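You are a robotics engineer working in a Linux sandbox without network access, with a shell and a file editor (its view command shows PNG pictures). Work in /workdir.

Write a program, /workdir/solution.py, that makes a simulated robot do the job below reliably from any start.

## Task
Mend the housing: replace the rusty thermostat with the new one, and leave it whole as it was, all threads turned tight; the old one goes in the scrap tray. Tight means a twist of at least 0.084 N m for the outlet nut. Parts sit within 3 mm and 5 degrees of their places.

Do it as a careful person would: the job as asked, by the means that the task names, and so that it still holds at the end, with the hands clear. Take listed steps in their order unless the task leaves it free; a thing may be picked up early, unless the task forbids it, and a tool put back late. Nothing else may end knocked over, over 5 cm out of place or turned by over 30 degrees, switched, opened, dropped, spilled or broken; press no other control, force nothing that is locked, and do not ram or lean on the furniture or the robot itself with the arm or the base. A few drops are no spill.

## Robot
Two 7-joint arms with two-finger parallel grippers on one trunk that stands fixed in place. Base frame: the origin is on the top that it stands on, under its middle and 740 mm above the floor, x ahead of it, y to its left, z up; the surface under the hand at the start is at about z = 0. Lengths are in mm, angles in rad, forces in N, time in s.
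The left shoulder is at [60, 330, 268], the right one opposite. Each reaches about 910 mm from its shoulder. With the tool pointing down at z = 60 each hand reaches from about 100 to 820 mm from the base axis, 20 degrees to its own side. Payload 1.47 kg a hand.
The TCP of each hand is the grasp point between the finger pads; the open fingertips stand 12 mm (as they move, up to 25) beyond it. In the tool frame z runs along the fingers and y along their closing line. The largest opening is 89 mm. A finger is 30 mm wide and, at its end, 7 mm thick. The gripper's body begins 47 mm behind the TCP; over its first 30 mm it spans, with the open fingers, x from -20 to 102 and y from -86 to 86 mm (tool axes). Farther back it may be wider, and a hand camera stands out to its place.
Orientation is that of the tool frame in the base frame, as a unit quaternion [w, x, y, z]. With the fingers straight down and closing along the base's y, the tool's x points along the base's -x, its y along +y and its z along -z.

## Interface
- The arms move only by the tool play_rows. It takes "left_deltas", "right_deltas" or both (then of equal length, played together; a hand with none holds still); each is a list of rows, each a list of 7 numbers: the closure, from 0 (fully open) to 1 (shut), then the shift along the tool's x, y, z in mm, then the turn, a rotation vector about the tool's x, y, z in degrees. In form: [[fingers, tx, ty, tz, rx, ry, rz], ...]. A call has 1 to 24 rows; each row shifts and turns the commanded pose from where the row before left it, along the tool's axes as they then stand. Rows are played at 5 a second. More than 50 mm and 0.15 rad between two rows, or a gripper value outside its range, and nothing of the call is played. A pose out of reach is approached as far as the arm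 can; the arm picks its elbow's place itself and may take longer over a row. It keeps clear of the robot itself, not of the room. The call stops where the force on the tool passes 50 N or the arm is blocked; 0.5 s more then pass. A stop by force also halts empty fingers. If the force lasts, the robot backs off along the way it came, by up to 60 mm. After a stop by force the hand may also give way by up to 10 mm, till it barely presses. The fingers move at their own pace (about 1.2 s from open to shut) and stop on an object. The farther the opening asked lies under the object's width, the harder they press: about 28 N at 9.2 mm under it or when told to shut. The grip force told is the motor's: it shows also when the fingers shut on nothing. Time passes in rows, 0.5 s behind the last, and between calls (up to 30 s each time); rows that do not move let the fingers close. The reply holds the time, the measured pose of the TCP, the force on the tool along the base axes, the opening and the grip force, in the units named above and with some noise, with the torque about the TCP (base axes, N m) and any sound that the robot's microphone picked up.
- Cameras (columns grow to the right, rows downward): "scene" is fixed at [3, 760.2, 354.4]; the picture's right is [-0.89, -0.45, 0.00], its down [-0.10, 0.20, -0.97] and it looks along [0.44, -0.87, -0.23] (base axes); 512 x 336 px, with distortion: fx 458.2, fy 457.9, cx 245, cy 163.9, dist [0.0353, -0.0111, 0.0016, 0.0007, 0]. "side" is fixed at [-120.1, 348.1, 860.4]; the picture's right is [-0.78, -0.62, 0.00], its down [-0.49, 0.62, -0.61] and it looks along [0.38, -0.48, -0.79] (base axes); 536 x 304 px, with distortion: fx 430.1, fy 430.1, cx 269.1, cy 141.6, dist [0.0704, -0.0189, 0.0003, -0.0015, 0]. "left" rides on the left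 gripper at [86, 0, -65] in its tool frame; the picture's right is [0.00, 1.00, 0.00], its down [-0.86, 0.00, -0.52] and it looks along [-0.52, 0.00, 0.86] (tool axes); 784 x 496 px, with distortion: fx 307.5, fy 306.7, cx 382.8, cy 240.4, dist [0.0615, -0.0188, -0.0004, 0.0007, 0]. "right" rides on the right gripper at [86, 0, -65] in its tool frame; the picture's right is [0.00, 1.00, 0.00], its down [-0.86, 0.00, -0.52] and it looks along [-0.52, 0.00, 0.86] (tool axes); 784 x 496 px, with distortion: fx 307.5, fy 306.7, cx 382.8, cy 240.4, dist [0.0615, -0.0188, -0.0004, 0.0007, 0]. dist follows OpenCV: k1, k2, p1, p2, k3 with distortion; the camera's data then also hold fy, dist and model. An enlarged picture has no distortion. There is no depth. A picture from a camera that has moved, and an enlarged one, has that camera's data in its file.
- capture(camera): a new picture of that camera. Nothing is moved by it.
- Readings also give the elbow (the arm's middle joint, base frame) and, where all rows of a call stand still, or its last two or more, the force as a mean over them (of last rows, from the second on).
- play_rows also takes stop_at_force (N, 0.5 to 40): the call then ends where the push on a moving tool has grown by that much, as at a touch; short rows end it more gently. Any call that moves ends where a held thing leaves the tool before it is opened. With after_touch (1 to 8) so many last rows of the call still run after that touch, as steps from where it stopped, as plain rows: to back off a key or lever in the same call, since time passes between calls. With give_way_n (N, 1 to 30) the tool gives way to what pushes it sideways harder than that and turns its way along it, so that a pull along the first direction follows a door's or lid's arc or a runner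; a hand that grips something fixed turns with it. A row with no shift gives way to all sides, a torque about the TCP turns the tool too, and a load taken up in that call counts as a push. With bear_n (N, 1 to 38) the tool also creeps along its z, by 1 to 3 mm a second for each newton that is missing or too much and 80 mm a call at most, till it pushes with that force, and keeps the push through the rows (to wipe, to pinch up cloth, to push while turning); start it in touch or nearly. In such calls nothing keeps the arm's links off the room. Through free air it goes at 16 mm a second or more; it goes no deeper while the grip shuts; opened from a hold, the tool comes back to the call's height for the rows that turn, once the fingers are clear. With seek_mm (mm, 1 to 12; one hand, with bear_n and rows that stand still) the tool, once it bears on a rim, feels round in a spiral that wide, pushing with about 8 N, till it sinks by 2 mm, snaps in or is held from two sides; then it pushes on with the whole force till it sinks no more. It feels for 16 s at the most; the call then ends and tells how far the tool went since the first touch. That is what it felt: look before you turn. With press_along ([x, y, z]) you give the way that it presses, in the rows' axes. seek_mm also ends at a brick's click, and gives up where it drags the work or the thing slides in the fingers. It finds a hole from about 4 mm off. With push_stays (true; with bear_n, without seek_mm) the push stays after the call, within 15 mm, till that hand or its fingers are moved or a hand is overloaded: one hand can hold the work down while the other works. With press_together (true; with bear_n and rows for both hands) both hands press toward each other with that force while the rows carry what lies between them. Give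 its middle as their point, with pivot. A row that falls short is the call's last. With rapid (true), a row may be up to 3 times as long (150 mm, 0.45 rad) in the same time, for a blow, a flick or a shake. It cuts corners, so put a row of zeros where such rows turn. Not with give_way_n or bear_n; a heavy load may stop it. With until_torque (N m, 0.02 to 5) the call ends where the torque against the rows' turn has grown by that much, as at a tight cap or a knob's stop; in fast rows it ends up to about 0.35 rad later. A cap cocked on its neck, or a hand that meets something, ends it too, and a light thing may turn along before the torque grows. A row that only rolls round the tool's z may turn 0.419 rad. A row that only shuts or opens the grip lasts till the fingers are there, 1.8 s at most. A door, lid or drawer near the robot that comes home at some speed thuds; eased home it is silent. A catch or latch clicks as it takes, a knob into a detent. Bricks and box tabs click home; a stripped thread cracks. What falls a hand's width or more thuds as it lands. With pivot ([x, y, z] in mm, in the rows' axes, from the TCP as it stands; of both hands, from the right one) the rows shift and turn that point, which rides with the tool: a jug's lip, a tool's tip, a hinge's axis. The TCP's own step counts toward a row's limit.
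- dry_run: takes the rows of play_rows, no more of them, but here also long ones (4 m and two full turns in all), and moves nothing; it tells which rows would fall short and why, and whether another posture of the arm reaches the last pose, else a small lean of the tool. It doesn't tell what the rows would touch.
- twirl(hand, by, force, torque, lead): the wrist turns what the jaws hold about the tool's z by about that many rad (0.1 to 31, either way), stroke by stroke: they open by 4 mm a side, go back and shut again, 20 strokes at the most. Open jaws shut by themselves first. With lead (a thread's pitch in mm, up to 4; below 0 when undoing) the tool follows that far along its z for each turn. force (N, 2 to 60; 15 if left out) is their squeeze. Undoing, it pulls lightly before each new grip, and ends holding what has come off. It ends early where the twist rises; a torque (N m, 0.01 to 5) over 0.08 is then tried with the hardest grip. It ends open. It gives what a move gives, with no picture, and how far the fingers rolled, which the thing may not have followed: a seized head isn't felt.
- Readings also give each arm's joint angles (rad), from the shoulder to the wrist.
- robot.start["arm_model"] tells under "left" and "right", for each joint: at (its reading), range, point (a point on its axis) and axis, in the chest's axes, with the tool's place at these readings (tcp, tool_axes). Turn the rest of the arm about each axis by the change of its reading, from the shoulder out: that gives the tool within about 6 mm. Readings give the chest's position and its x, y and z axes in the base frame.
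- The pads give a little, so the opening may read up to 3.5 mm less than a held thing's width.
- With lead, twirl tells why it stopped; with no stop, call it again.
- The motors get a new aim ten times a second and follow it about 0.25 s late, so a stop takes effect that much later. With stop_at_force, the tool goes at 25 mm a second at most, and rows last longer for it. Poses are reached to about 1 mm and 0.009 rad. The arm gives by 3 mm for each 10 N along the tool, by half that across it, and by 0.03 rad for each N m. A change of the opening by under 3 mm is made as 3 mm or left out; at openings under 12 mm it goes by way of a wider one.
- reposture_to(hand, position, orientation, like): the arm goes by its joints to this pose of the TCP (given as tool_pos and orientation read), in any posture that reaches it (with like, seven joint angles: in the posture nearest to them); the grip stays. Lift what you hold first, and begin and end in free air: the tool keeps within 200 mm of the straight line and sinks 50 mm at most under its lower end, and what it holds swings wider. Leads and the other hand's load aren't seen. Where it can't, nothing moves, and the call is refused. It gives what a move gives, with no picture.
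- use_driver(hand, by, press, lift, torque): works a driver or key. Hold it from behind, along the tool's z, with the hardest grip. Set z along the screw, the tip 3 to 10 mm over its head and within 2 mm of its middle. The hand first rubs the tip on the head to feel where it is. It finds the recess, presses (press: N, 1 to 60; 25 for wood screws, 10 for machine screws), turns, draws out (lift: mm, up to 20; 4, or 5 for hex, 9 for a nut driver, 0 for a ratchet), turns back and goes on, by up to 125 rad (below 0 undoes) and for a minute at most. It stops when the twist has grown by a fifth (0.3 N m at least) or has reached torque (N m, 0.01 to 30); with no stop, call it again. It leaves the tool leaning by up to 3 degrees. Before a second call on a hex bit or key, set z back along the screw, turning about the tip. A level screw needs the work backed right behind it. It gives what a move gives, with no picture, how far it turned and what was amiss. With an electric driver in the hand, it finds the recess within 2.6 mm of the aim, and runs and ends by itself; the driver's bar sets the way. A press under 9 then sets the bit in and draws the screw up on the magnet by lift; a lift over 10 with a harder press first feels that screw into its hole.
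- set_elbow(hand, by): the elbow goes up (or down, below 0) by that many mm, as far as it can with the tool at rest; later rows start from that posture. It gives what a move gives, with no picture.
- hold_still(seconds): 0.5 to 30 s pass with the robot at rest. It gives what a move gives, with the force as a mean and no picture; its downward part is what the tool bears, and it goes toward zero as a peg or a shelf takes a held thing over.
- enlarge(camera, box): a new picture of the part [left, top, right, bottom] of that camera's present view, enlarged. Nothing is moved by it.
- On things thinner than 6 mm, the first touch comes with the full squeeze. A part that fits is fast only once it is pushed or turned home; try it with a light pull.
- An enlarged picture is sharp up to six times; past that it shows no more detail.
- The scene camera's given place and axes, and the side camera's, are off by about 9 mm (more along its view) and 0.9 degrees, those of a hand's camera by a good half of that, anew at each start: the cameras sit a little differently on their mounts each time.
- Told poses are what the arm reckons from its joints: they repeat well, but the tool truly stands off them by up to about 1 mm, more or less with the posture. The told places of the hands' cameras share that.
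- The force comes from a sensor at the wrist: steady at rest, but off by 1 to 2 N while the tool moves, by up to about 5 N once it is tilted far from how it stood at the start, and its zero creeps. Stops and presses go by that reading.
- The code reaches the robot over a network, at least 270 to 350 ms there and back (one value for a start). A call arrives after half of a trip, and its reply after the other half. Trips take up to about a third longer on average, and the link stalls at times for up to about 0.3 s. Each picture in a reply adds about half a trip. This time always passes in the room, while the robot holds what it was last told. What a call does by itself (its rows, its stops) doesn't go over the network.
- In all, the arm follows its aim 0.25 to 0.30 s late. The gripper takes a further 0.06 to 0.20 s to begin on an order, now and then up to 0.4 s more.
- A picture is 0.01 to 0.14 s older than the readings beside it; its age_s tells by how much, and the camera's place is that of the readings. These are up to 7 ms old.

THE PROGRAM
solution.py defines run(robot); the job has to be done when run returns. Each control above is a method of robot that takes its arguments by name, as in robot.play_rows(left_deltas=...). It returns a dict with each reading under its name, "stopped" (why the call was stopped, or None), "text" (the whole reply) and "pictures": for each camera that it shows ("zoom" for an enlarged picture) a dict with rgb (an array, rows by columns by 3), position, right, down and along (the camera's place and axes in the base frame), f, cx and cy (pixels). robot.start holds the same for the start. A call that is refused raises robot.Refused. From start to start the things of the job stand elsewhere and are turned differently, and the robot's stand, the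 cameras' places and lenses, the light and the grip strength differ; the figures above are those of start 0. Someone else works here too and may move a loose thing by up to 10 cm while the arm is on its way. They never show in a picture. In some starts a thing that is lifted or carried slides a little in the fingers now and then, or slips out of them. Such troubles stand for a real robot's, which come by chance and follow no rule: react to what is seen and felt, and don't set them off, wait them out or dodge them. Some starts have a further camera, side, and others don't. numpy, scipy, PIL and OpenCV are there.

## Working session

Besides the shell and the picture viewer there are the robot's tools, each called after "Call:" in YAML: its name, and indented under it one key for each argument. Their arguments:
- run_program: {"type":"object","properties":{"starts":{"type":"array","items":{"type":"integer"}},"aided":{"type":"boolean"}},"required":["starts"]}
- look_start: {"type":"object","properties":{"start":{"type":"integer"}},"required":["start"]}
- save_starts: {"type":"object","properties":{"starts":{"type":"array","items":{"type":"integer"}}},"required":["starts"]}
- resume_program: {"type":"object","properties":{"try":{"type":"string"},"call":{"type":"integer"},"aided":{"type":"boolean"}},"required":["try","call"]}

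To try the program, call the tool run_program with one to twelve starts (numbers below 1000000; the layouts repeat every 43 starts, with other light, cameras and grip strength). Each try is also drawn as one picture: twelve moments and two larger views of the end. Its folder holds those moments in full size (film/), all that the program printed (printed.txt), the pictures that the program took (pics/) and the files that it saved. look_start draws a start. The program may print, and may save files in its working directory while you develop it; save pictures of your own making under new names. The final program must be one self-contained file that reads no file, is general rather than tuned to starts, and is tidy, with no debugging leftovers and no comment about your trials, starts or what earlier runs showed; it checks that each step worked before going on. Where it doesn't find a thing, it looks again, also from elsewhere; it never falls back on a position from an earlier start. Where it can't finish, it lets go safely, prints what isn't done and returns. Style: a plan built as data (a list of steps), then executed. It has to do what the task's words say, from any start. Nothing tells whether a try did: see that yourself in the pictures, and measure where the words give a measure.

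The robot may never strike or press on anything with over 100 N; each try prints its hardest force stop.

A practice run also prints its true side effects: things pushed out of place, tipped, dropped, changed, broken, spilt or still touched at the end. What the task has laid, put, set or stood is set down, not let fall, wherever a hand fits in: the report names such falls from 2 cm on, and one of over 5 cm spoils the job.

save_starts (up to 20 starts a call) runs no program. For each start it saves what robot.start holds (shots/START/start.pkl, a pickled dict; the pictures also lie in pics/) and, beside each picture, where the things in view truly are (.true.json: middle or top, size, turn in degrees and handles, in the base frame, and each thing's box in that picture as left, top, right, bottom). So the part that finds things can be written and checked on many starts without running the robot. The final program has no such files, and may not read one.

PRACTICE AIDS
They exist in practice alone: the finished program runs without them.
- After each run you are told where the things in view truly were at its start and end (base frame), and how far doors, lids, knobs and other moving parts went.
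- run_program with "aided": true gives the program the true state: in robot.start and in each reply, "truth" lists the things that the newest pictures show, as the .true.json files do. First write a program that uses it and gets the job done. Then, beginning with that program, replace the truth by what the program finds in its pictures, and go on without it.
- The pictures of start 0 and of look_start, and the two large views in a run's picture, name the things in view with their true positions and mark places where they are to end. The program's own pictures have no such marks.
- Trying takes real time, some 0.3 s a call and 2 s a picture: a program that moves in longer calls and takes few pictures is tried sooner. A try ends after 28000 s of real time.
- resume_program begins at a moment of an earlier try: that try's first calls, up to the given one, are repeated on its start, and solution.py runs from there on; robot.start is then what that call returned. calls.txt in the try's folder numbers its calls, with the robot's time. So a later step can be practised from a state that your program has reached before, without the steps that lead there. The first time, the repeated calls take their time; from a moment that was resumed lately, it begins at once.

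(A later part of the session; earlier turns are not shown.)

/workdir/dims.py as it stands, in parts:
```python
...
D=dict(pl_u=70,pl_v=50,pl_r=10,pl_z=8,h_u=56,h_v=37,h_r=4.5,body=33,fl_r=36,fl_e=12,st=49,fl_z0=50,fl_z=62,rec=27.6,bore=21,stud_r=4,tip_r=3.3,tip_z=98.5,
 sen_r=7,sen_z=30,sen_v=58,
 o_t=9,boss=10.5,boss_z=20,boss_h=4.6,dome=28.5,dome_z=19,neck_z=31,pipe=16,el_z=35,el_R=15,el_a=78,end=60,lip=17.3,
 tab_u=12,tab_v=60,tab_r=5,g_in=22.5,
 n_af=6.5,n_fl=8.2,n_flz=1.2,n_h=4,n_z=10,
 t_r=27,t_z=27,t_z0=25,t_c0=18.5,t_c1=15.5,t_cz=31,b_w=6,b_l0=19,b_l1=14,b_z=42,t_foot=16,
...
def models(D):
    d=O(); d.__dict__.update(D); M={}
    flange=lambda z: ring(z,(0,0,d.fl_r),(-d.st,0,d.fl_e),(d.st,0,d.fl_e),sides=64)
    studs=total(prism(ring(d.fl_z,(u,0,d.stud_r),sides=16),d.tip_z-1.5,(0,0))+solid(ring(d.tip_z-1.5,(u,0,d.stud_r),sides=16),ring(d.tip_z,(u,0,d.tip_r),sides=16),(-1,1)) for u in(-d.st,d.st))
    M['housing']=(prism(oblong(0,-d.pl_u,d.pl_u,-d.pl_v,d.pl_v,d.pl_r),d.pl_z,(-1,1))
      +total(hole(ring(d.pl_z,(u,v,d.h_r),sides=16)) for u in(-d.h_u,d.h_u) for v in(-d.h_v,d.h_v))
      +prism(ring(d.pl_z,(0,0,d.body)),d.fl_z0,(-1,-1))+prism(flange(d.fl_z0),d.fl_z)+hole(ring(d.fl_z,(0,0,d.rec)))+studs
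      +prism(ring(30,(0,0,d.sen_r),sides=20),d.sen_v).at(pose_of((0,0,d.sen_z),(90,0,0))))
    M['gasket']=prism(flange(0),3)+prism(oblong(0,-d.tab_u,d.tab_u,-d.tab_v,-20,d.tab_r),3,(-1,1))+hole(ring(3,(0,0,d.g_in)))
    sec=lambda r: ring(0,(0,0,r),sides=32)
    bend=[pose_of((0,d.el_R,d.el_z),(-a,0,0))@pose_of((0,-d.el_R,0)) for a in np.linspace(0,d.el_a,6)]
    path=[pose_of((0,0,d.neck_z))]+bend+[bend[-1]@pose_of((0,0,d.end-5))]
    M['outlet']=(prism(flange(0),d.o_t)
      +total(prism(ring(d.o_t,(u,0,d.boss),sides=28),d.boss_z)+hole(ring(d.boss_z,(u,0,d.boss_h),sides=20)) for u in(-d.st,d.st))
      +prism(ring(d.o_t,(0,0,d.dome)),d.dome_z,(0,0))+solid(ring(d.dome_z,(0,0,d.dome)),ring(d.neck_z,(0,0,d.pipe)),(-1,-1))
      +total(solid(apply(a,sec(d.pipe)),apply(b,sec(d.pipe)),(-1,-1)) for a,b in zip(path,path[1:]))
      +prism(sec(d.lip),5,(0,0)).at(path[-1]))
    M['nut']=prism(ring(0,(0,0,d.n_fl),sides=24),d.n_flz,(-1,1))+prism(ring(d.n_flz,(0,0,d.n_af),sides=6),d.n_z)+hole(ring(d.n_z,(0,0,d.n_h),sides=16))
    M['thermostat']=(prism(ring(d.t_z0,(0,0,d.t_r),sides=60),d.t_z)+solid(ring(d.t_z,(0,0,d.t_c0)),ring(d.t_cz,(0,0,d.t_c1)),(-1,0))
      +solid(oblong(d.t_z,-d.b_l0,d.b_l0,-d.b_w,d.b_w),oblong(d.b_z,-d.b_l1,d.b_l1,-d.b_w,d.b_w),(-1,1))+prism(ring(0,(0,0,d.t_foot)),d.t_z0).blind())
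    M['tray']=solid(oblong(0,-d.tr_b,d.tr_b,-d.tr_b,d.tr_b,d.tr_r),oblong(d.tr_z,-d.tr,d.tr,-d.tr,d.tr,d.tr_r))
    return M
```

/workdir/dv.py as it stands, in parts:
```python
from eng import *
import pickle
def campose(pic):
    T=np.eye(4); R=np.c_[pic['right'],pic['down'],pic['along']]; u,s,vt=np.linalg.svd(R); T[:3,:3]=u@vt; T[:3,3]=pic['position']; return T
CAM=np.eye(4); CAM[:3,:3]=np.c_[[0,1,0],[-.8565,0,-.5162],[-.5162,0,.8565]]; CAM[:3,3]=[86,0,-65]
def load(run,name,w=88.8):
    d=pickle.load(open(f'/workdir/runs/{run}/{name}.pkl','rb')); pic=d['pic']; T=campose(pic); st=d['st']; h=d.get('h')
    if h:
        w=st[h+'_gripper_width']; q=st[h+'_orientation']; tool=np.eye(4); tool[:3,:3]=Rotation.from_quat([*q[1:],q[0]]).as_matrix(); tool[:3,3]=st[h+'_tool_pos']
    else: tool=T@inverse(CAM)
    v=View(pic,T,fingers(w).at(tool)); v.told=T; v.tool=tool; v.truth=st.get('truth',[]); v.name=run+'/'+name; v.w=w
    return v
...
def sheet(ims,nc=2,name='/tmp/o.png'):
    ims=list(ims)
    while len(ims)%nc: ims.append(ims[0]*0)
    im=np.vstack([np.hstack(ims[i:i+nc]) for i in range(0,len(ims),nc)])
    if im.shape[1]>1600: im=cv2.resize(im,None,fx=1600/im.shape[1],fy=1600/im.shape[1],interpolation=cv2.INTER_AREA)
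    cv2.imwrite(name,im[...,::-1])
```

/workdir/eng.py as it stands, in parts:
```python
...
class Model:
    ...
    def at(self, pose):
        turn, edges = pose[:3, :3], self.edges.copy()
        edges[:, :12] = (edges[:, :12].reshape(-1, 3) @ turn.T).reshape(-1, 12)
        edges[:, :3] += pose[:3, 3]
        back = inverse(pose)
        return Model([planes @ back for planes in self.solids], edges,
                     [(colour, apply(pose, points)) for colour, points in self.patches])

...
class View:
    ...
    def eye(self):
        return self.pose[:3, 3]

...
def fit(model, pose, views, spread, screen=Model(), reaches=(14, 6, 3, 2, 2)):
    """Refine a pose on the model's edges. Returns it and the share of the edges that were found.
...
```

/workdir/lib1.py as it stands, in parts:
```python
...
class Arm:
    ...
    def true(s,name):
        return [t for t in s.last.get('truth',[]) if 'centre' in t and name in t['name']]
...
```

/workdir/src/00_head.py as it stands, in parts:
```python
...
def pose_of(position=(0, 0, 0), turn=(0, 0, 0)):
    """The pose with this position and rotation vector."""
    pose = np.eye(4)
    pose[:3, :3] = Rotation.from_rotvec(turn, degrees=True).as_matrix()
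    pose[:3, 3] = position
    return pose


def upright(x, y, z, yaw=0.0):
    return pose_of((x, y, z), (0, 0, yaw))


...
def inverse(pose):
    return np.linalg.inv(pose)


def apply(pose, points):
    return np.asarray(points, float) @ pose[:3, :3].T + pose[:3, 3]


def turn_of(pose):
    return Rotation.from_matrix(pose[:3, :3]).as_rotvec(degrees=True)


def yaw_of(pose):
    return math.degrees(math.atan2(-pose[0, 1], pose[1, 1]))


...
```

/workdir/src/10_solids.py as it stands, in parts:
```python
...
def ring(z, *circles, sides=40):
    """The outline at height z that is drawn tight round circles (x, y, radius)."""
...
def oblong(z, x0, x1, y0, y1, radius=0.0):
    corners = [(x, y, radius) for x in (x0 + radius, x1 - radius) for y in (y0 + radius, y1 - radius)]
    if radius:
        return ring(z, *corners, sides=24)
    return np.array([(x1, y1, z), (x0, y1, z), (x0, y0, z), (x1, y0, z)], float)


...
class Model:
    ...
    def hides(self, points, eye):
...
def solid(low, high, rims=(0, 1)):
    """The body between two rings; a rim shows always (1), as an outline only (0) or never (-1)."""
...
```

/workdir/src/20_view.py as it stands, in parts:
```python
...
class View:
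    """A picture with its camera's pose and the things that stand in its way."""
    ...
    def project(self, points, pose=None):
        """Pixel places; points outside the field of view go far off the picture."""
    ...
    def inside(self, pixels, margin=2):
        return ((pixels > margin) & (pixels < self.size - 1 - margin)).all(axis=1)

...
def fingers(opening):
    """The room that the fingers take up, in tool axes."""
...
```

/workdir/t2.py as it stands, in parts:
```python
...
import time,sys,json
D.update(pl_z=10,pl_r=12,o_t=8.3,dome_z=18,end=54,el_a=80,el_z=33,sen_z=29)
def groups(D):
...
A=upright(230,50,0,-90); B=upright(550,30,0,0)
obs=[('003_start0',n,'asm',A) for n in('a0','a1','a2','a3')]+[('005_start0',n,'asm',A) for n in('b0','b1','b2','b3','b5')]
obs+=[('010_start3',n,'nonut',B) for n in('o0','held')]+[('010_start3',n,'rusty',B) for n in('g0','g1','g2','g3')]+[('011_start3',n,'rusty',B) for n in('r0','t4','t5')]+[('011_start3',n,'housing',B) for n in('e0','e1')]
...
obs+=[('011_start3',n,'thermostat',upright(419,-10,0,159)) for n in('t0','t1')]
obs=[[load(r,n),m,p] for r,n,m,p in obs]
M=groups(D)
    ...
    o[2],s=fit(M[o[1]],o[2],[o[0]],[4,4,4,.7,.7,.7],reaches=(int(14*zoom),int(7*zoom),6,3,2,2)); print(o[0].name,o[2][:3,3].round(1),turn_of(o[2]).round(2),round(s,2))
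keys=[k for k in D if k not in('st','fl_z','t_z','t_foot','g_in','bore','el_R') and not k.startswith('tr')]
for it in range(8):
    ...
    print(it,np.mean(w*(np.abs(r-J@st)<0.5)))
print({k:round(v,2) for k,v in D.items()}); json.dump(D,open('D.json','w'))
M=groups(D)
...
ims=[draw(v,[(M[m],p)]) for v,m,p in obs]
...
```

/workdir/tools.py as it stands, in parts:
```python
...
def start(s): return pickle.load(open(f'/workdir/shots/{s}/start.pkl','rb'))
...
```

View /tmp/o1.png

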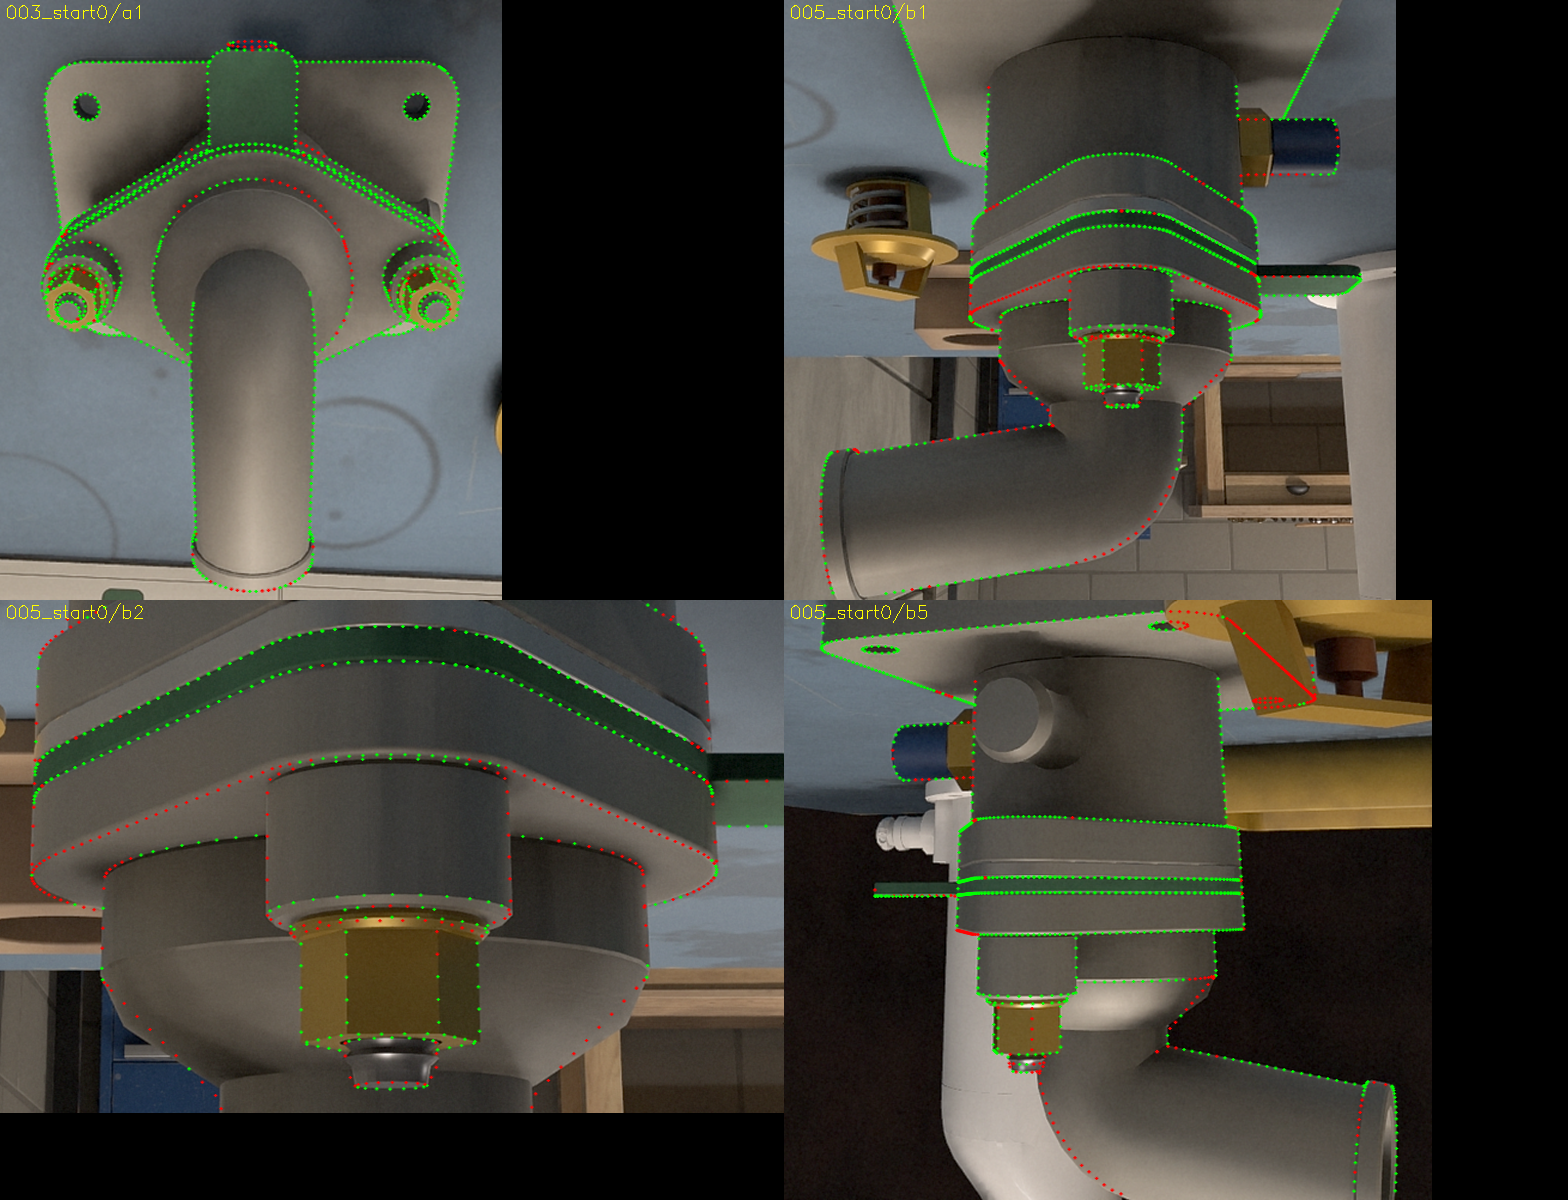

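View /tmp/o2.png

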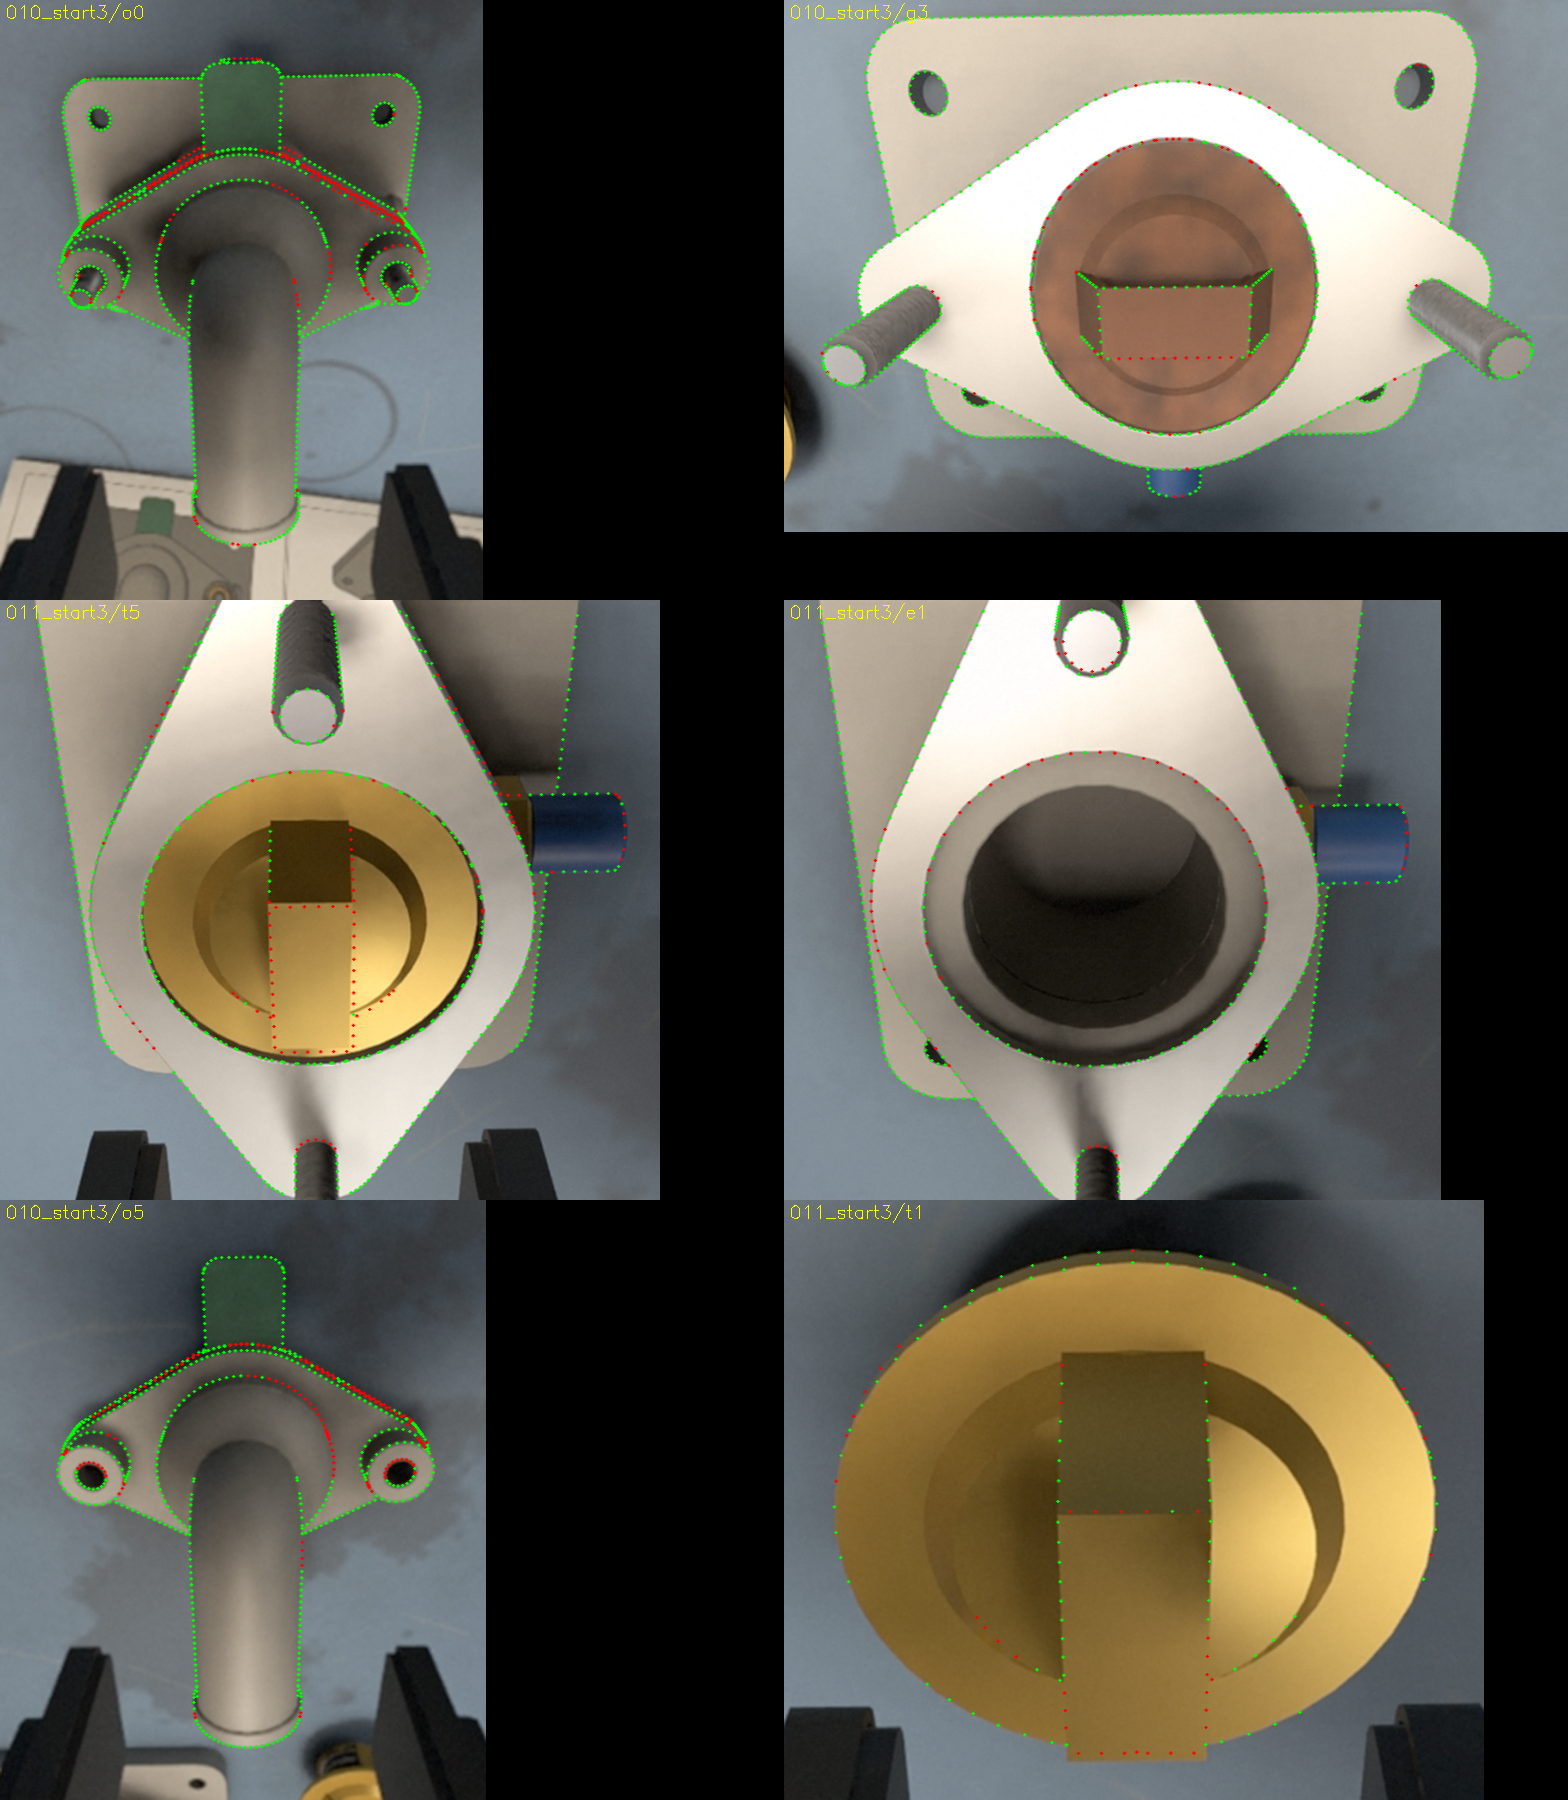

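```bash
cd /workdir; python3 - <<'E'
import re
s=open('dims.py').read()
s=s.replace("+solid(ring(d.t_z,(0,0,d.t_c0)),ring(d.t_cz,(0,0,d.t_c1)),(-1,0))","+solid(ring(d.t_z,(0,0,d.t_c0)),ring(d.t_cz,(0,0,d.t_c1)),(1,1))")
s=s.replace("oblong(d.b_z,-d.b_l1,d.b_l1,-d.b_w,d.b_w),(-1,1))","oblong(d.b_z,-d.b_l1,d.b_l1,-d.b_w,d.b_w),(-1,1))")
open('dims.py','w').write(s)
s=open('t2.py').read()
s=s.replace("D.update(pl_z=10,pl_r=12,o_t=8.3,dome_z=18,end=54,el_a=80,el_z=33,sen_z=29)","D.update(json.load(open('D.json'))); D.update(t_r=27,t_z0=25,t_cz=31,b_z=42)")
a=s.index("obs=[('003"); b=s.index("obs=[[load")
s=s[:a]+"""import pickle
tt=[t for t in load('003_start0','a0').truth if 'new' in t['name']][0]; print(tt); TA=upright(*tt['centre'][:2],5,tt['yaw'])
obs=[('011_start3',n,'thermostat',upright(419,-10,6,159)) for n in('t0','t1')]+[('003_start0',n,'thermostat',TA) for n in('a1','a3','a4')]+[('005_start0',n,'thermostat',TA) for n in('b4','b1')]+[('010_start3','g2','thermostat',upright(419,-10,6,159))]
obs+=[('011_start3','r5','tray',upright(865,60,6,0)),('010_start3','held','tray',upright(870,60,7,0)),('003_start0','a0','tray',upright(260,-270,6,0))]
"""+s[b:]
s=s.replace("keys=[k for k in D if k not in('st','fl_z','t_z','t_foot','g_in','bore','el_R') and not k.startswith('tr')]","keys=['t_z0','t_c0','t_c1','t_cz','b_w','b_l0','b_l1','b_z','tr_r','tr_b']")
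s=s.replace("open('D.json','w')","open('D2.json','w')")
s=s[:s.index("sheet([")]+"sheet([ims[i] for i in(1,2,4,5,7,8,9,10)],3)"
open('t3.py','w').write(s)
E
python3 t3.py
```

```text
{'name': 'new thermostat', 'centre': [312.0, 175.0, 21.0], 'size': [54.0, 54.0, 42.0], 'yaw': -51.0, 'tilt': 0, 'foot_top_z': [0.0, 42.0]}
011_start3/t0 [419.4 -11.7   7.6] [  0.36   1.08 159.67] 0.65
011_start3/t1 [418.7 -11.2   7.3] [5.0000e-02 4.2000e-01 1.5964e+02] 0.52
003_start0/a1 [312.  175.    7.1] [ -0.59   0.25 -51.04] 0.74
003_start0/a3 [312.8 174.6   7.1] [ -0.41   0.32 -51.14] 0.86
003_start0/a4 [311.1 173.9   5.5] [ -0.24   0.06 -50.85] 0.82
005_start0/b4 [315.7 171.7   3.3] [ -0.32  -0.59 -51.32] 0.31
005_start0/b1 [311.5 171.1   3.5] [ 1.10e-01 -4.00e-02 -5.05e+01] 0.68
010_start3/g2 [420.9  -9.9   8.9] [  0.29   0.45 158.77] 0.75
011_start3/r5 [864.6  56.4   1.9] [ 1.48 -0.93 -0.3 ] 0.68
010_start3/held [879.3  63.5   4. ] [-0.24 -2.06 -0.24] 0.97
003_start0/a0 [ 261.9 -270.2    2.5] [ 1.75 -0.96  0.85] 0.77
0 0.6967648
1 0.70517224
2 0.7130534
3 0.7137924
4 0.7182596
5 0.71742463
6 0.7210397
7 0.72678393
{'pl_u': 70.09, 'pl_v': 50.02, 'pl_r': 14.54, 'pl_z': 10.91, 'h_u': 55.97, 'h_v': 35.97, 'h_r': 4.25, 'body': 32.78, 'fl_r': 35.84, 'fl_e': 11.87, 'st': 49, 'fl_z0': 50.07, 'fl_z': 62, 'rec': 27.51, 'bore': 21, 'stud_r': 3.81, 'tip_r': 3.0, 'tip_z': 98.54, 'sen_r': 7.22, 'sen_z': 28.03, 'sen_v': 57.32, 'o_t': 7.97, 'boss': 10.37, 'boss_z': 19.27, 'boss_h': 4.66, 'dome': 28.25, 'dome_z': 18.3, 'neck_z': 30.51, 'pipe': 15.83, 'el_z': 34.08, 'el_R': 15, 'el_a': 81.83, 'end': 52.72, 'lip': 16.92, 'tab_u': 12.04, 'tab_v': 59.99, 'tab_r': 5.43, 'g_in': 22.5, 'n_af': 6.51, 'n_fl': 8.38, 'n_flz': 0.79, 'n_h': 3.8, 'n_z': 10.01, 't_r': 27, 't_z': 27, 't_z0': 24.76, 't_c0': 18.59,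 't_c1': 16.01, 't_cz': 30.93, 'b_w': 6.05, 'b_l0': 18.99, 'b_l1': 12.99, 'b_z': 42.8, 't_foot': 16, 'tr': 75, 'tr_z': 30, 'tr_r': 8.8, 'tr_in': 71, 'tr_b': 72.13}
011_start3/t0 [419.3 -11.7   7.4] [-5.0000e-02  1.2900e+00  1.6002e+02]
011_start3/t1 [418.7 -11.2   7.3] [-9.0000e-02  4.1000e-01  1.5965e+02]
003_start0/a1 [313.3 175.9   5.3] [ -0.34  -0.   -50.77]
003_start0/a3 [314.  175.1   5.5] [-2.300e-01  2.000e-02 -5.079e+01]
003_start0/a4 [311.7 175.2   4.1] [-1.700e-01  2.000e-02 -5.063e+01]
005_start0/b4 [315.7 173.1   3.5] [-3.000e-02 -6.000e-01 -5.208e+01]
005_start0/b1 [311.7 172.4   3.3] [ 2.400e-01  2.000e-02 -5.044e+01]
010_start3/g2 [420.1 -10.3   8.1] [  0.95   0.88 158.76]
011_start3/r5 [864.7  56.4   1.9] [ 1.98 -1.1  -0.34]
010_start3/held [884.9  64.4   0.9] [-0.47 -3.07 -0.49]
003_start0/a0 [ 2.634e+02 -2.714e+02 -1.000e-01] [ 2.52 -1.82  1.67]
```

View /tmp/o.png

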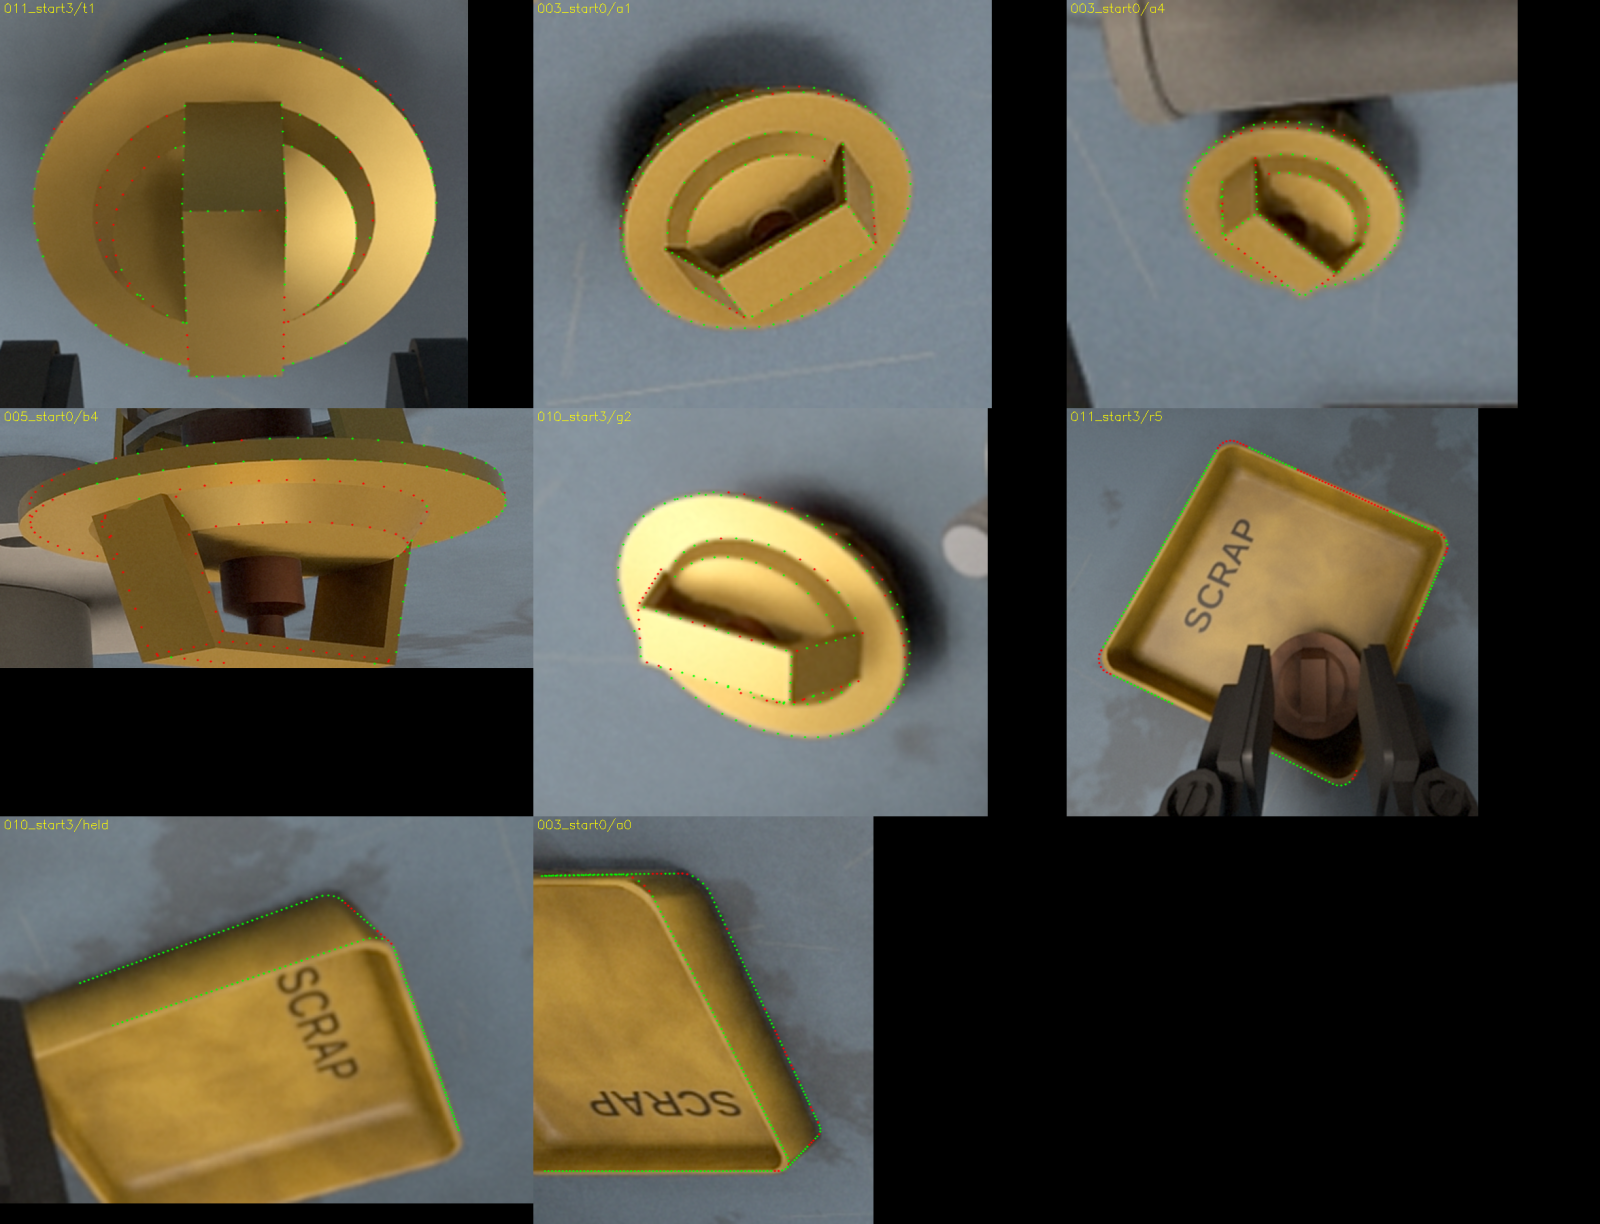

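```bash
cd /workdir; python3 - <<'E'
import json
D=json.load(open('D2.json')); D.update(t_z=26.5,t_z0=24.3,t_cz=30.5,b_z=42.2,t_c0=18.6,t_c1=16,b_l0=19,b_l1=13,b_w=6,tr_z=26,tr_r=11,tr_b=73); json.dump(D,open('D.json','w'))
E
cat > t4.py <<'E'
from dv import *
from dims import *
import json
from scipy.optimize import least_squares
D.update(json.load(open('D.json'))); M=models(D)
M['nonut']=M['housing']+M['gasket'].at(upright(0,0,62))+M['outlet'].at(upright(0,0,65))
for obs,P in [([('010_start3',n,'housing') for n in('g0','g1','g2','g3')]+[('011_start3',n,'housing') for n in('r0','e0','e1','t3','t4','t5')]+[('010_start3',n,'nonut') for n in('o0','held')],upright(550,30,7,0)),
  ([('010_start0',n,'housing') for n in('g0','g1','g2','g3')]+[('010_start0',n,'nonut') for n in('o0','held')],upright(230,50,6,-90))]:
    V=[];C=[]
    for r,n,m in obs:
        v=load(r,n); z=v.focal[0]/307
        p,s=fit(M[m],P,[v],[4,4,4,.7,.7,.7],reaches=(int(14*z),int(7*z),6,3,2,2,2)); V.append(v); C.append(inverse(p)@v.told)
        k=inverse(v.tool)@v.told@inverse(CAM); print(v.name,round(s,2),'cam in tool',(inverse(v.tool)@v.told)[:3,3].round(1),turn_of(k).round(2),round(yaw_of(v.tool)))
    for mode in ('told','tool'):
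        def res(x):
            H=upright(x[0],x[1],0,x[2]); X=pose_of(x[3:6],x[6:9]); out=[]
            for v,c in zip(V,C):
                T=(v.told if mode=='told' else v.tool@CAM)@X@inverse(c)@upright(0,0,62)
                E=T@inverse(H@upright(0,0,62)); out.append(np.r_[T[:3,3]-(H@upright(0,0,62))[:3,3],turn_of(E)*3])
            return np.concatenate(out)
        r=least_squares(res,[*P[:2,3],yaw_of(P),0,0,0,0,0,0],loss='soft_l1',f_scale=.3); print(mode,r.x.round(2)); print((res(r.x).reshape(-1,6)/[1,1,1,3,3,3]).round(2))
E
python3 t4.py
```

```text
010_start3/g0 0.85 cam in tool [ 86.3   0.  -64.6] [ 0.09 -0.13  0.01] 90
010_start3/g1 0.9 cam in tool [ 86.4   0.  -64.6] [ 0.09 -0.13  0.02] 90
010_start3/g2 0.98 cam in tool [ 85.9  -0.1 -64.5] [-0.02 -0.03  0.07] -90
010_start3/g3 0.92 cam in tool [ 86.1  -0.1 -64.3] [-0.01 -0.05  0.08] -90
011_start3/r0 0.88 cam in tool [ 86.   -0.  -64.2] [-0.07 -0.11 -0.02] 180
011_start3/e0 0.89 cam in tool [ 86.3   0.  -64.9] [-0.08 -0.05  0.03] 180
011_start3/e1 0.83 cam in tool [ 86.6   0.1 -65. ] [-0.08 -0.03  0.05] 180
011_start3/t3 0.78 cam in tool [ 85.6   0.3 -63.6] [-0.07 -0.04  0.03] 180
011_start3/t4 0.85 cam in tool [ 86.4  -0.3 -64.2] [-0.01 -0.04 -0.07] 180
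011_start3/t5 0.87 cam in tool [ 86.4  -0.4 -64.1] [-0.01 -0.04 -0.08] 180
010_start3/o0 0.72 cam in tool [ 86.7  -0.3 -64.6] [ 0.02 -0.06 -0.12] 90
010_start3/held 0.66 cam in tool [ 86.3   0.2 -64.8] [-0.08 -0.13  0.02] -30
told [ 5.4979e+02  2.9780e+01  3.8000e-01 -6.9000e-01 -4.1000e+00  7.0300e+00
 -2.0000e-02 -1.2000e-01  3.5000e-01]
[[-0.03 -0.19 -0.07 -0.05 -0.16 -0.04]
 [-0.05  0.07 -0.12  0.03 -0.04  0.01]
 [-0.    0.03  0.08 -0.04 -0.05 -0.  ]
 [-0.05 -0.07 -0.04 -0.02 -0.07  0.01]
 [ 0.12  0.05  0.27 -0.   -0.03 -0.06]
 [ 0.22 -0.12  0.47  0.03  0.03 -0.03]
 [ 0.02 -0.07  0.21 -0.03 -0.02  0.01]
 [ 0.15  0.03 -0.06  0.02  0.01 -0.03]
 [-0.62  0.1  -0.22  0.04  0.04  0.04]
 [-0.77  0.04 -0.14 -0.05 -0.07  0.07]
 [ 0.15  0.01 -0.05 -0.03 -0.06  0.02]
 [ 0.12  0.1   0.05  0.03 -0.06 -0.01]]
tool [ 5.4963e+02  2.9860e+01  4.5000e-01 -8.4000e-01 -4.5100e+00  7.3700e+00
 -9.0000e-02 -7.0000e-02  3.0000e-01]
[[-0.11 -0.34 -0.23 -0.12 -0.05 -0.04]
 [-0.12  0.02 -0.28 -0.04  0.07  0.02]
 [ 0.13  0.13  0.05 -0.07 -0.05  0.07]
 [ 0.12 -0.1   0.11 -0.03 -0.07  0.09]
 [ 0.44  0.11  0.59  0.01 -0.08 -0.06]
 [ 0.25  0.05  0.11  0.09  0.05  0.  ]
 [-0.28  0.15 -0.24  0.02  0.    0.06]
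 [ 0.84  0.39  0.87  0.07  0.03 -0.  ]
 [-0.7  -0.18  0.13  0.03  0.06 -0.04]
 [-0.84 -0.33  0.3  -0.06 -0.05 -0.01]
 [ 0.09  0.45 -0.13 -0.03 -0.02 -0.1 ]
 [-0.06 -0.31 -0.29  0.02  0.03  0.01]]
010_start0/g0 0.88 cam in tool [ 86.1  -0.6 -63.7] [ 0.29 -0.28  0.04] 0
010_start0/g1 0.89 cam in tool [ 86.   -0.8 -63.9] [ 0.32 -0.31  0.04] 0
010_start0/g2 0.99 cam in tool [ 87.3   0.3 -63.9] [-0.13 -0.12  0.08] 180
010_start0/g3 0.88 cam in tool [ 86.4   1.  -64. ] [-0.14 -0.14  0.1 ] 180
010_start0/o0 0.78 cam in tool [ 85.8  -0.7 -63.4] [ 0.04 -0.15 -0.11] 0
010_start0/held 0.7 cam in tool [ 85.9   0.7 -64.2] [-0.23 -0.13  0.02] -120
told [ 2.3048e+02  4.9340e+01 -9.0020e+01 -1.4600e+00 -3.1400e+00  5.3800e+00
  1.4000e-01 -5.0000e-02  1.4000e-01]
[[-0.1   0.02  0.07 -0.21 -0.05 -0.02]
 [ 0.05  0.04  0.06 -0.13 -0.08  0.04]
 [-0.03  0.27 -0.17 -0.13 -0.15 -0.  ]
 [-0.1   0.   -0.03 -0.18 -0.11  0.02]
 [-0.07 -0.14 -0.06 -0.13 -0.04 -0.03]
 [ 0.4  -0.15  0.12 -0.06 -0.07 -0.01]]
tool [ 2.2985e+02  5.0320e+01 -9.0460e+01 -1.0900e+00 -4.0700e+00  6.1300e+00
 -6.0000e-02 -3.0000e-01  5.5000e-01]
[[-0.04  0.04  0.18  0.06  0.03 -0.02]
 [-0.07  0.34 -0.07  0.18  0.02  0.04]
 [-0.5  -0.27 -0.18  0.   -0.07  0.04]
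 [ 0.37  0.19 -0.15 -0.03 -0.05  0.09]
 [ 0.14 -0.72  0.45 -0.09 -0.09 -0.18]
 [ 0.    0.05 -0.04 -0.    0.17 -0.03]]
```

```bash
cd /workdir; cat > t5.py <<'E'
from dv import *
import glob
A=[]
for s in range(33):
    st=pickle.load(open(f'shots/{s}/start.pkl','rb'))
    for h in('left','right'):
        q=st[h+'_orientation']; tool=np.eye(4); tool[:3,:3]=Rotation.from_quat([*q[1:],q[0]]).as_matrix(); tool[:3,3]=st[h+'_tool_pos']
        k=inverse(tool)@campose(st['pictures'][h]); A.append([*k[:3,3],*k[:3,2],*k[:3,0]])
A=np.array(A); np.set_printoptions(suppress=True,linewidth=200); print(A.mean(0).round(4),A.std(0).round(4)); print(A[:8].round(4))
for f in sorted(glob.glob('runs/006_start0/n*.pkl'),key=lambda s:int(s.split('/n')[-1][:-4])):
    d=pickle.load(open(f,'rb')); T=campose(d['pic'])@inverse(CAM); print(f,T[:3,3].round(1),round(yaw_of(T),1),d['st'].get('left_tool_pos'))
E
python3 t5.py | head -50; cat start0/pics/000_left.json
```

```text
[ 86.2358   0.0069 -63.9161  -0.517   -0.0001   0.856   -0.0001   1.       0.0001] [0.4333 0.3785 0.5772 0.0008 0.0009 0.0005 0.001  0.     0.0009]
[[ 85.8     -0.6    -63.7     -0.5179  -0.0032   0.8554  -0.0019   1.       0.0027]
 [ 86.6     -0.0732 -64.5     -0.5179  -0.0024   0.8554   0.0002   1.       0.0029]
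 [ 85.5274  -0.1274 -63.6289  -0.5178  -0.0005   0.8555  -0.0009   1.       0.    ]
 [ 86.4711  -0.1731 -64.4731  -0.5182  -0.0001   0.8553  -0.       1.       0.0001]
 [ 85.3     -0.1138 -63.7     -0.5168   0.0012   0.8561   0.0003   1.      -0.0012]
 [ 86.5     -0.044  -64.5     -0.5168  -0.0004   0.8561  -0.0002   1.       0.0003]
 [ 85.6      0.1    -63.4     -0.5181  -0.0004   0.8553  -0.0008   1.       0.    ]
 [ 86.2703  -0.2727 -64.7727  -0.517    0.0002   0.856    0.0007   1.       0.0003]]
runs/006_start0/n0.pkl [229.9  98.9 129.8] -0.1 None
runs/006_start0/n1.pkl [230.7  97.9 110. ] 0.4 None
runs/006_start0/n2.pkl [230.6  98.3 110. ] 0.4 None
runs/006_start0/n30.pkl [230.   98.8 113.2] -49.7 None
runs/006_start0/n31.pkl [229.4  99.  115.9] -29.5 None
runs/006_start0/n32.pkl [229.3  99.3 122.1] -29.4 None
{"position": [337.3, 186.9, 378.3], "right": [0.0019, 1.0, -0.0027], "down": [0.8555, -0.0002, 0.518], "along": [0.5179, -0.0032, -0.8555], "f": 307.5, "cx": 382.8, "cy": 240.4, "fy": 306.7, "dist": [0.0615, -0.0188, -0.0004, 0.0007, 0], "model": "radial", "age_s": 0.021}
```

```bash
cd /workdir; cat > t6.py <<'E'
from dv import *
import json
np.set_printoptions(suppress=True,linewidth=200,precision=2)
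S={}
for s in range(33):
    st=pickle.load(open(f'shots/{s}/start.pkl','rb'))
    for h in('left','right'):
        pic=st['pictures'][h]; T=campose(pic); v=View(pic,T@pose_of((-1,-4,6)),fingers(88.8).at(T@inverse(CAM)))
        tr=json.load(open(f'shots/{s}/pics/000_{h}.true.json'))['things']
        L=np.log(cv2.GaussianBlur(v.rgb.astype(np.float32),(0,0),1)+6)
        f=np.dstack([L[...,0]-L[...,2],L[...,1]-(L[...,0]+L[...,2])/2,L.mean(2)])
        m=(f[...,0]<-0.2)&(f[...,2]>3.7); tab=np.median(f[m],0); S.setdefault('table',[]).append([*tab,m.mean()])
        def add(n,P):
            P=np.atleast_2d(P); px=v.project(P); ok=v.inside(px,6)&~v.screen.hides(P,v.eye)&(np.linalg.norm(P-v.eye,axis=1)<600)
            for x,y in px[ok].round().astype(int): S.setdefault(n,[]).append([*(f[y,x]-tab),s])
        for t in tr:
            if t['name']=='new thermostat': add('brass',apply(upright(*t['centre'][:2],0,t['yaw']),[(0,18,27),(0,-18,27),(0,0,42)]))
            if t['name']=='scrap tray': add('tray',apply(upright(*t['top'][:2],0,t['yaw']),[(0,0,4),(20,20,4),(-20,20,4)]))
            if t['name']=='spares board': add('board',apply(upright(*t['centre'][:2],0,t['yaw']),[(0,0,10),(20,-20,10),(-20,-20,10)]))
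            if t['name']=='thermostat housing':
                H=upright(*t['centre'][:2],0,t['yaw'])@upright(0,4,0); add('green',apply(H,[(0,-51,65)])); add('pipe',apply(H,[(0,20,115),(0,40,118)]))
            if t['name']=='thermostat leaflet': add('leaf',apply(upright(*t['centre'],t['yaw']),[(0,-80,-110),(-70,-80,-110),(70,-80,-110),(150,-80,-110)]))
for k,a in S.items():
    a=np.array(a); print(k,len(a)); print(np.percentile(a[:,:3 if k!='table' else 4],[0,3,10,50,90,97,100],axis=0).T)
E
python3 t6.py
```

```text
Traceback (most recent call last):
  File "/workdir/t6.py", line 18, in <module>
    if t['name']=='scrap tray': add('tray',apply(upright(*t['top'][:2],0,t['yaw']),[(0,0,4),(20,20,4),(-20,20,4)]))
                                                          ~^^^^^^^
KeyError: 'top'
```

```bash
cd /workdir; sed -i "s/upright(\*t\['top'\]\[:2\]/upright(*t.get('top',t.get('centre'))[:2]/" t6.py; python3 t6.py; python3 - <<'E'
import json,glob
seen=set()
for f in glob.glob('/workdir/shots/*/pics/*true.json'):
    for t in json.load(open(f))['things']:
        k=(t['name'],tuple(t['size']))
        if k not in seen: seen.add(k); print(t)
E
```

```text
table 66
[[-0.51 -0.36 -0.33 -0.27 -0.22 -0.21 -0.21]
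 [-0.09 -0.    0.01  0.02  0.04  0.04  0.04]
 [ 3.86  4.09  4.23  4.55  4.77  4.91  4.94]
 [ 0.    0.08  0.15  0.34  0.42  0.44  0.5 ]]
brass 128
[[-0.05  0.04  0.34  1.24  1.53  1.63  1.8 ]
 [-0.03 -0.01  0.01  0.24  0.31  0.33  0.41]
 [-0.7  -0.33 -0.23  0.17  0.89  1.    1.08]]
leaf 213
[[ 0.38  0.42  0.42  0.47  0.51  0.53  0.71]
 [-0.01 -0.    0.    0.01  0.02  0.03  0.12]
 [-0.89 -0.5  -0.3   0.04  0.57  0.69  0.88]]
tray 65
[[ 1.27  1.27  1.29  1.39  1.6   1.63  1.65]
 [ 0.2   0.21  0.22  0.26  0.36  0.37  0.37]
 [-0.12 -0.11 -0.09  0.01  0.11  0.15  0.18]]
pipe 76
[[ 0.39  0.41  0.41  0.43  0.45  0.46  0.55]
 [-0.01 -0.01 -0.   -0.    0.    0.01  0.02]
 [ 0.24  0.36  0.39  0.53  0.7   0.78  0.96]]
green 36
[[-0.02 -0.02  0.05  0.2   0.35  0.41  0.43]
 [ 0.    0.01  0.01  0.31  0.34  0.34  0.34]
 [-0.7  -0.25 -0.05  0.1   0.17  0.21  0.22]]
board 27
[[ 0.66  0.66  0.67  0.72  0.76  0.78  0.78]
 [-0.03 -0.03 -0.03 -0.01  0.    0.01  0.02]
 [-0.5  -0.4  -0.31 -0.07  0.09  0.19  0.19]]
{'name': 'new thermostat', 'centre': [419.0, -10.0, 21.0], 'size': [54.0, 54.0, 42.0], 'yaw': 159.0, 'tilt': 0, 'foot_top_z': [0.0, 42.0], 'box': [258, 200, 278, 218]}
{'name': 'outlet gasket', 'centre': [550.0, 18.0, 64.0], 'size': [122.0, 96.0, 3.0], 'yaw': 0.0, 'tilt': 0, 'foot_top_z': [62.0, 65.0], 'box': [269, 163, 303, 178]}
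{'name': 'water outlet', 'centre': [550.0, 46.0, 102.0], 'size': [122.0, 103.0, 73.0], 'yaw': 0.0, 'tilt': 0, 'foot_top_z': [65.0, 138.0], 'box': [261, 137, 297, 177]}
{'name': 'outlet nut', 'centre': [501.0, 30.0, 90.0], 'size': [13.0, 15.0, 10.0], 'yaw': 0.0, 'tilt': 0, 'foot_top_z': [85.0, 95.0], 'box': [271, 165, 277, 171]}
{'name': 'scrap tray', 'top': [870.0, 60.0, 4.0], 'size': [136.0, 136.0], 'yaw': 0.0}
{'name': 'thermostat leaflet', 'centre': [489.0, 309.0, 133.0], 'size': [420.0, 193.0, 265.0], 'yaw': -10.0, 'tilt': 0, 'foot_top_z': [0.0, 265.0], 'box': [108, 57, 265, 209]}
{'name': 'thermostat housing', 'centre': [550.0, 26.0, 49.0], 'size': [140.0, 108.0, 98.0], 'yaw': 0.0, 'tilt': 0, 'foot_top_z': [0.0, 99.0], 'box': [257, 148, 309, 203]}
{'name': 'spares board', 'centre': [260.0, 40.0, 17.0], 'size': [120.0, 170.0, 34.0], 'yaw': 0.0, 'tilt': 0, 'foot_top_z': [0.0, 34.0], 'box': [172, 213, 255, 276]}
{'name': 'scrap tray', 'centre': [260.0, -270.0, 15.0], 'size': [150.0, 150.0, 30.0], 'yaw': -90.0, 'tilt': 0, 'foot_top_z': [0.0, 30.0], 'box': [336, 93, 417, 157]}
```

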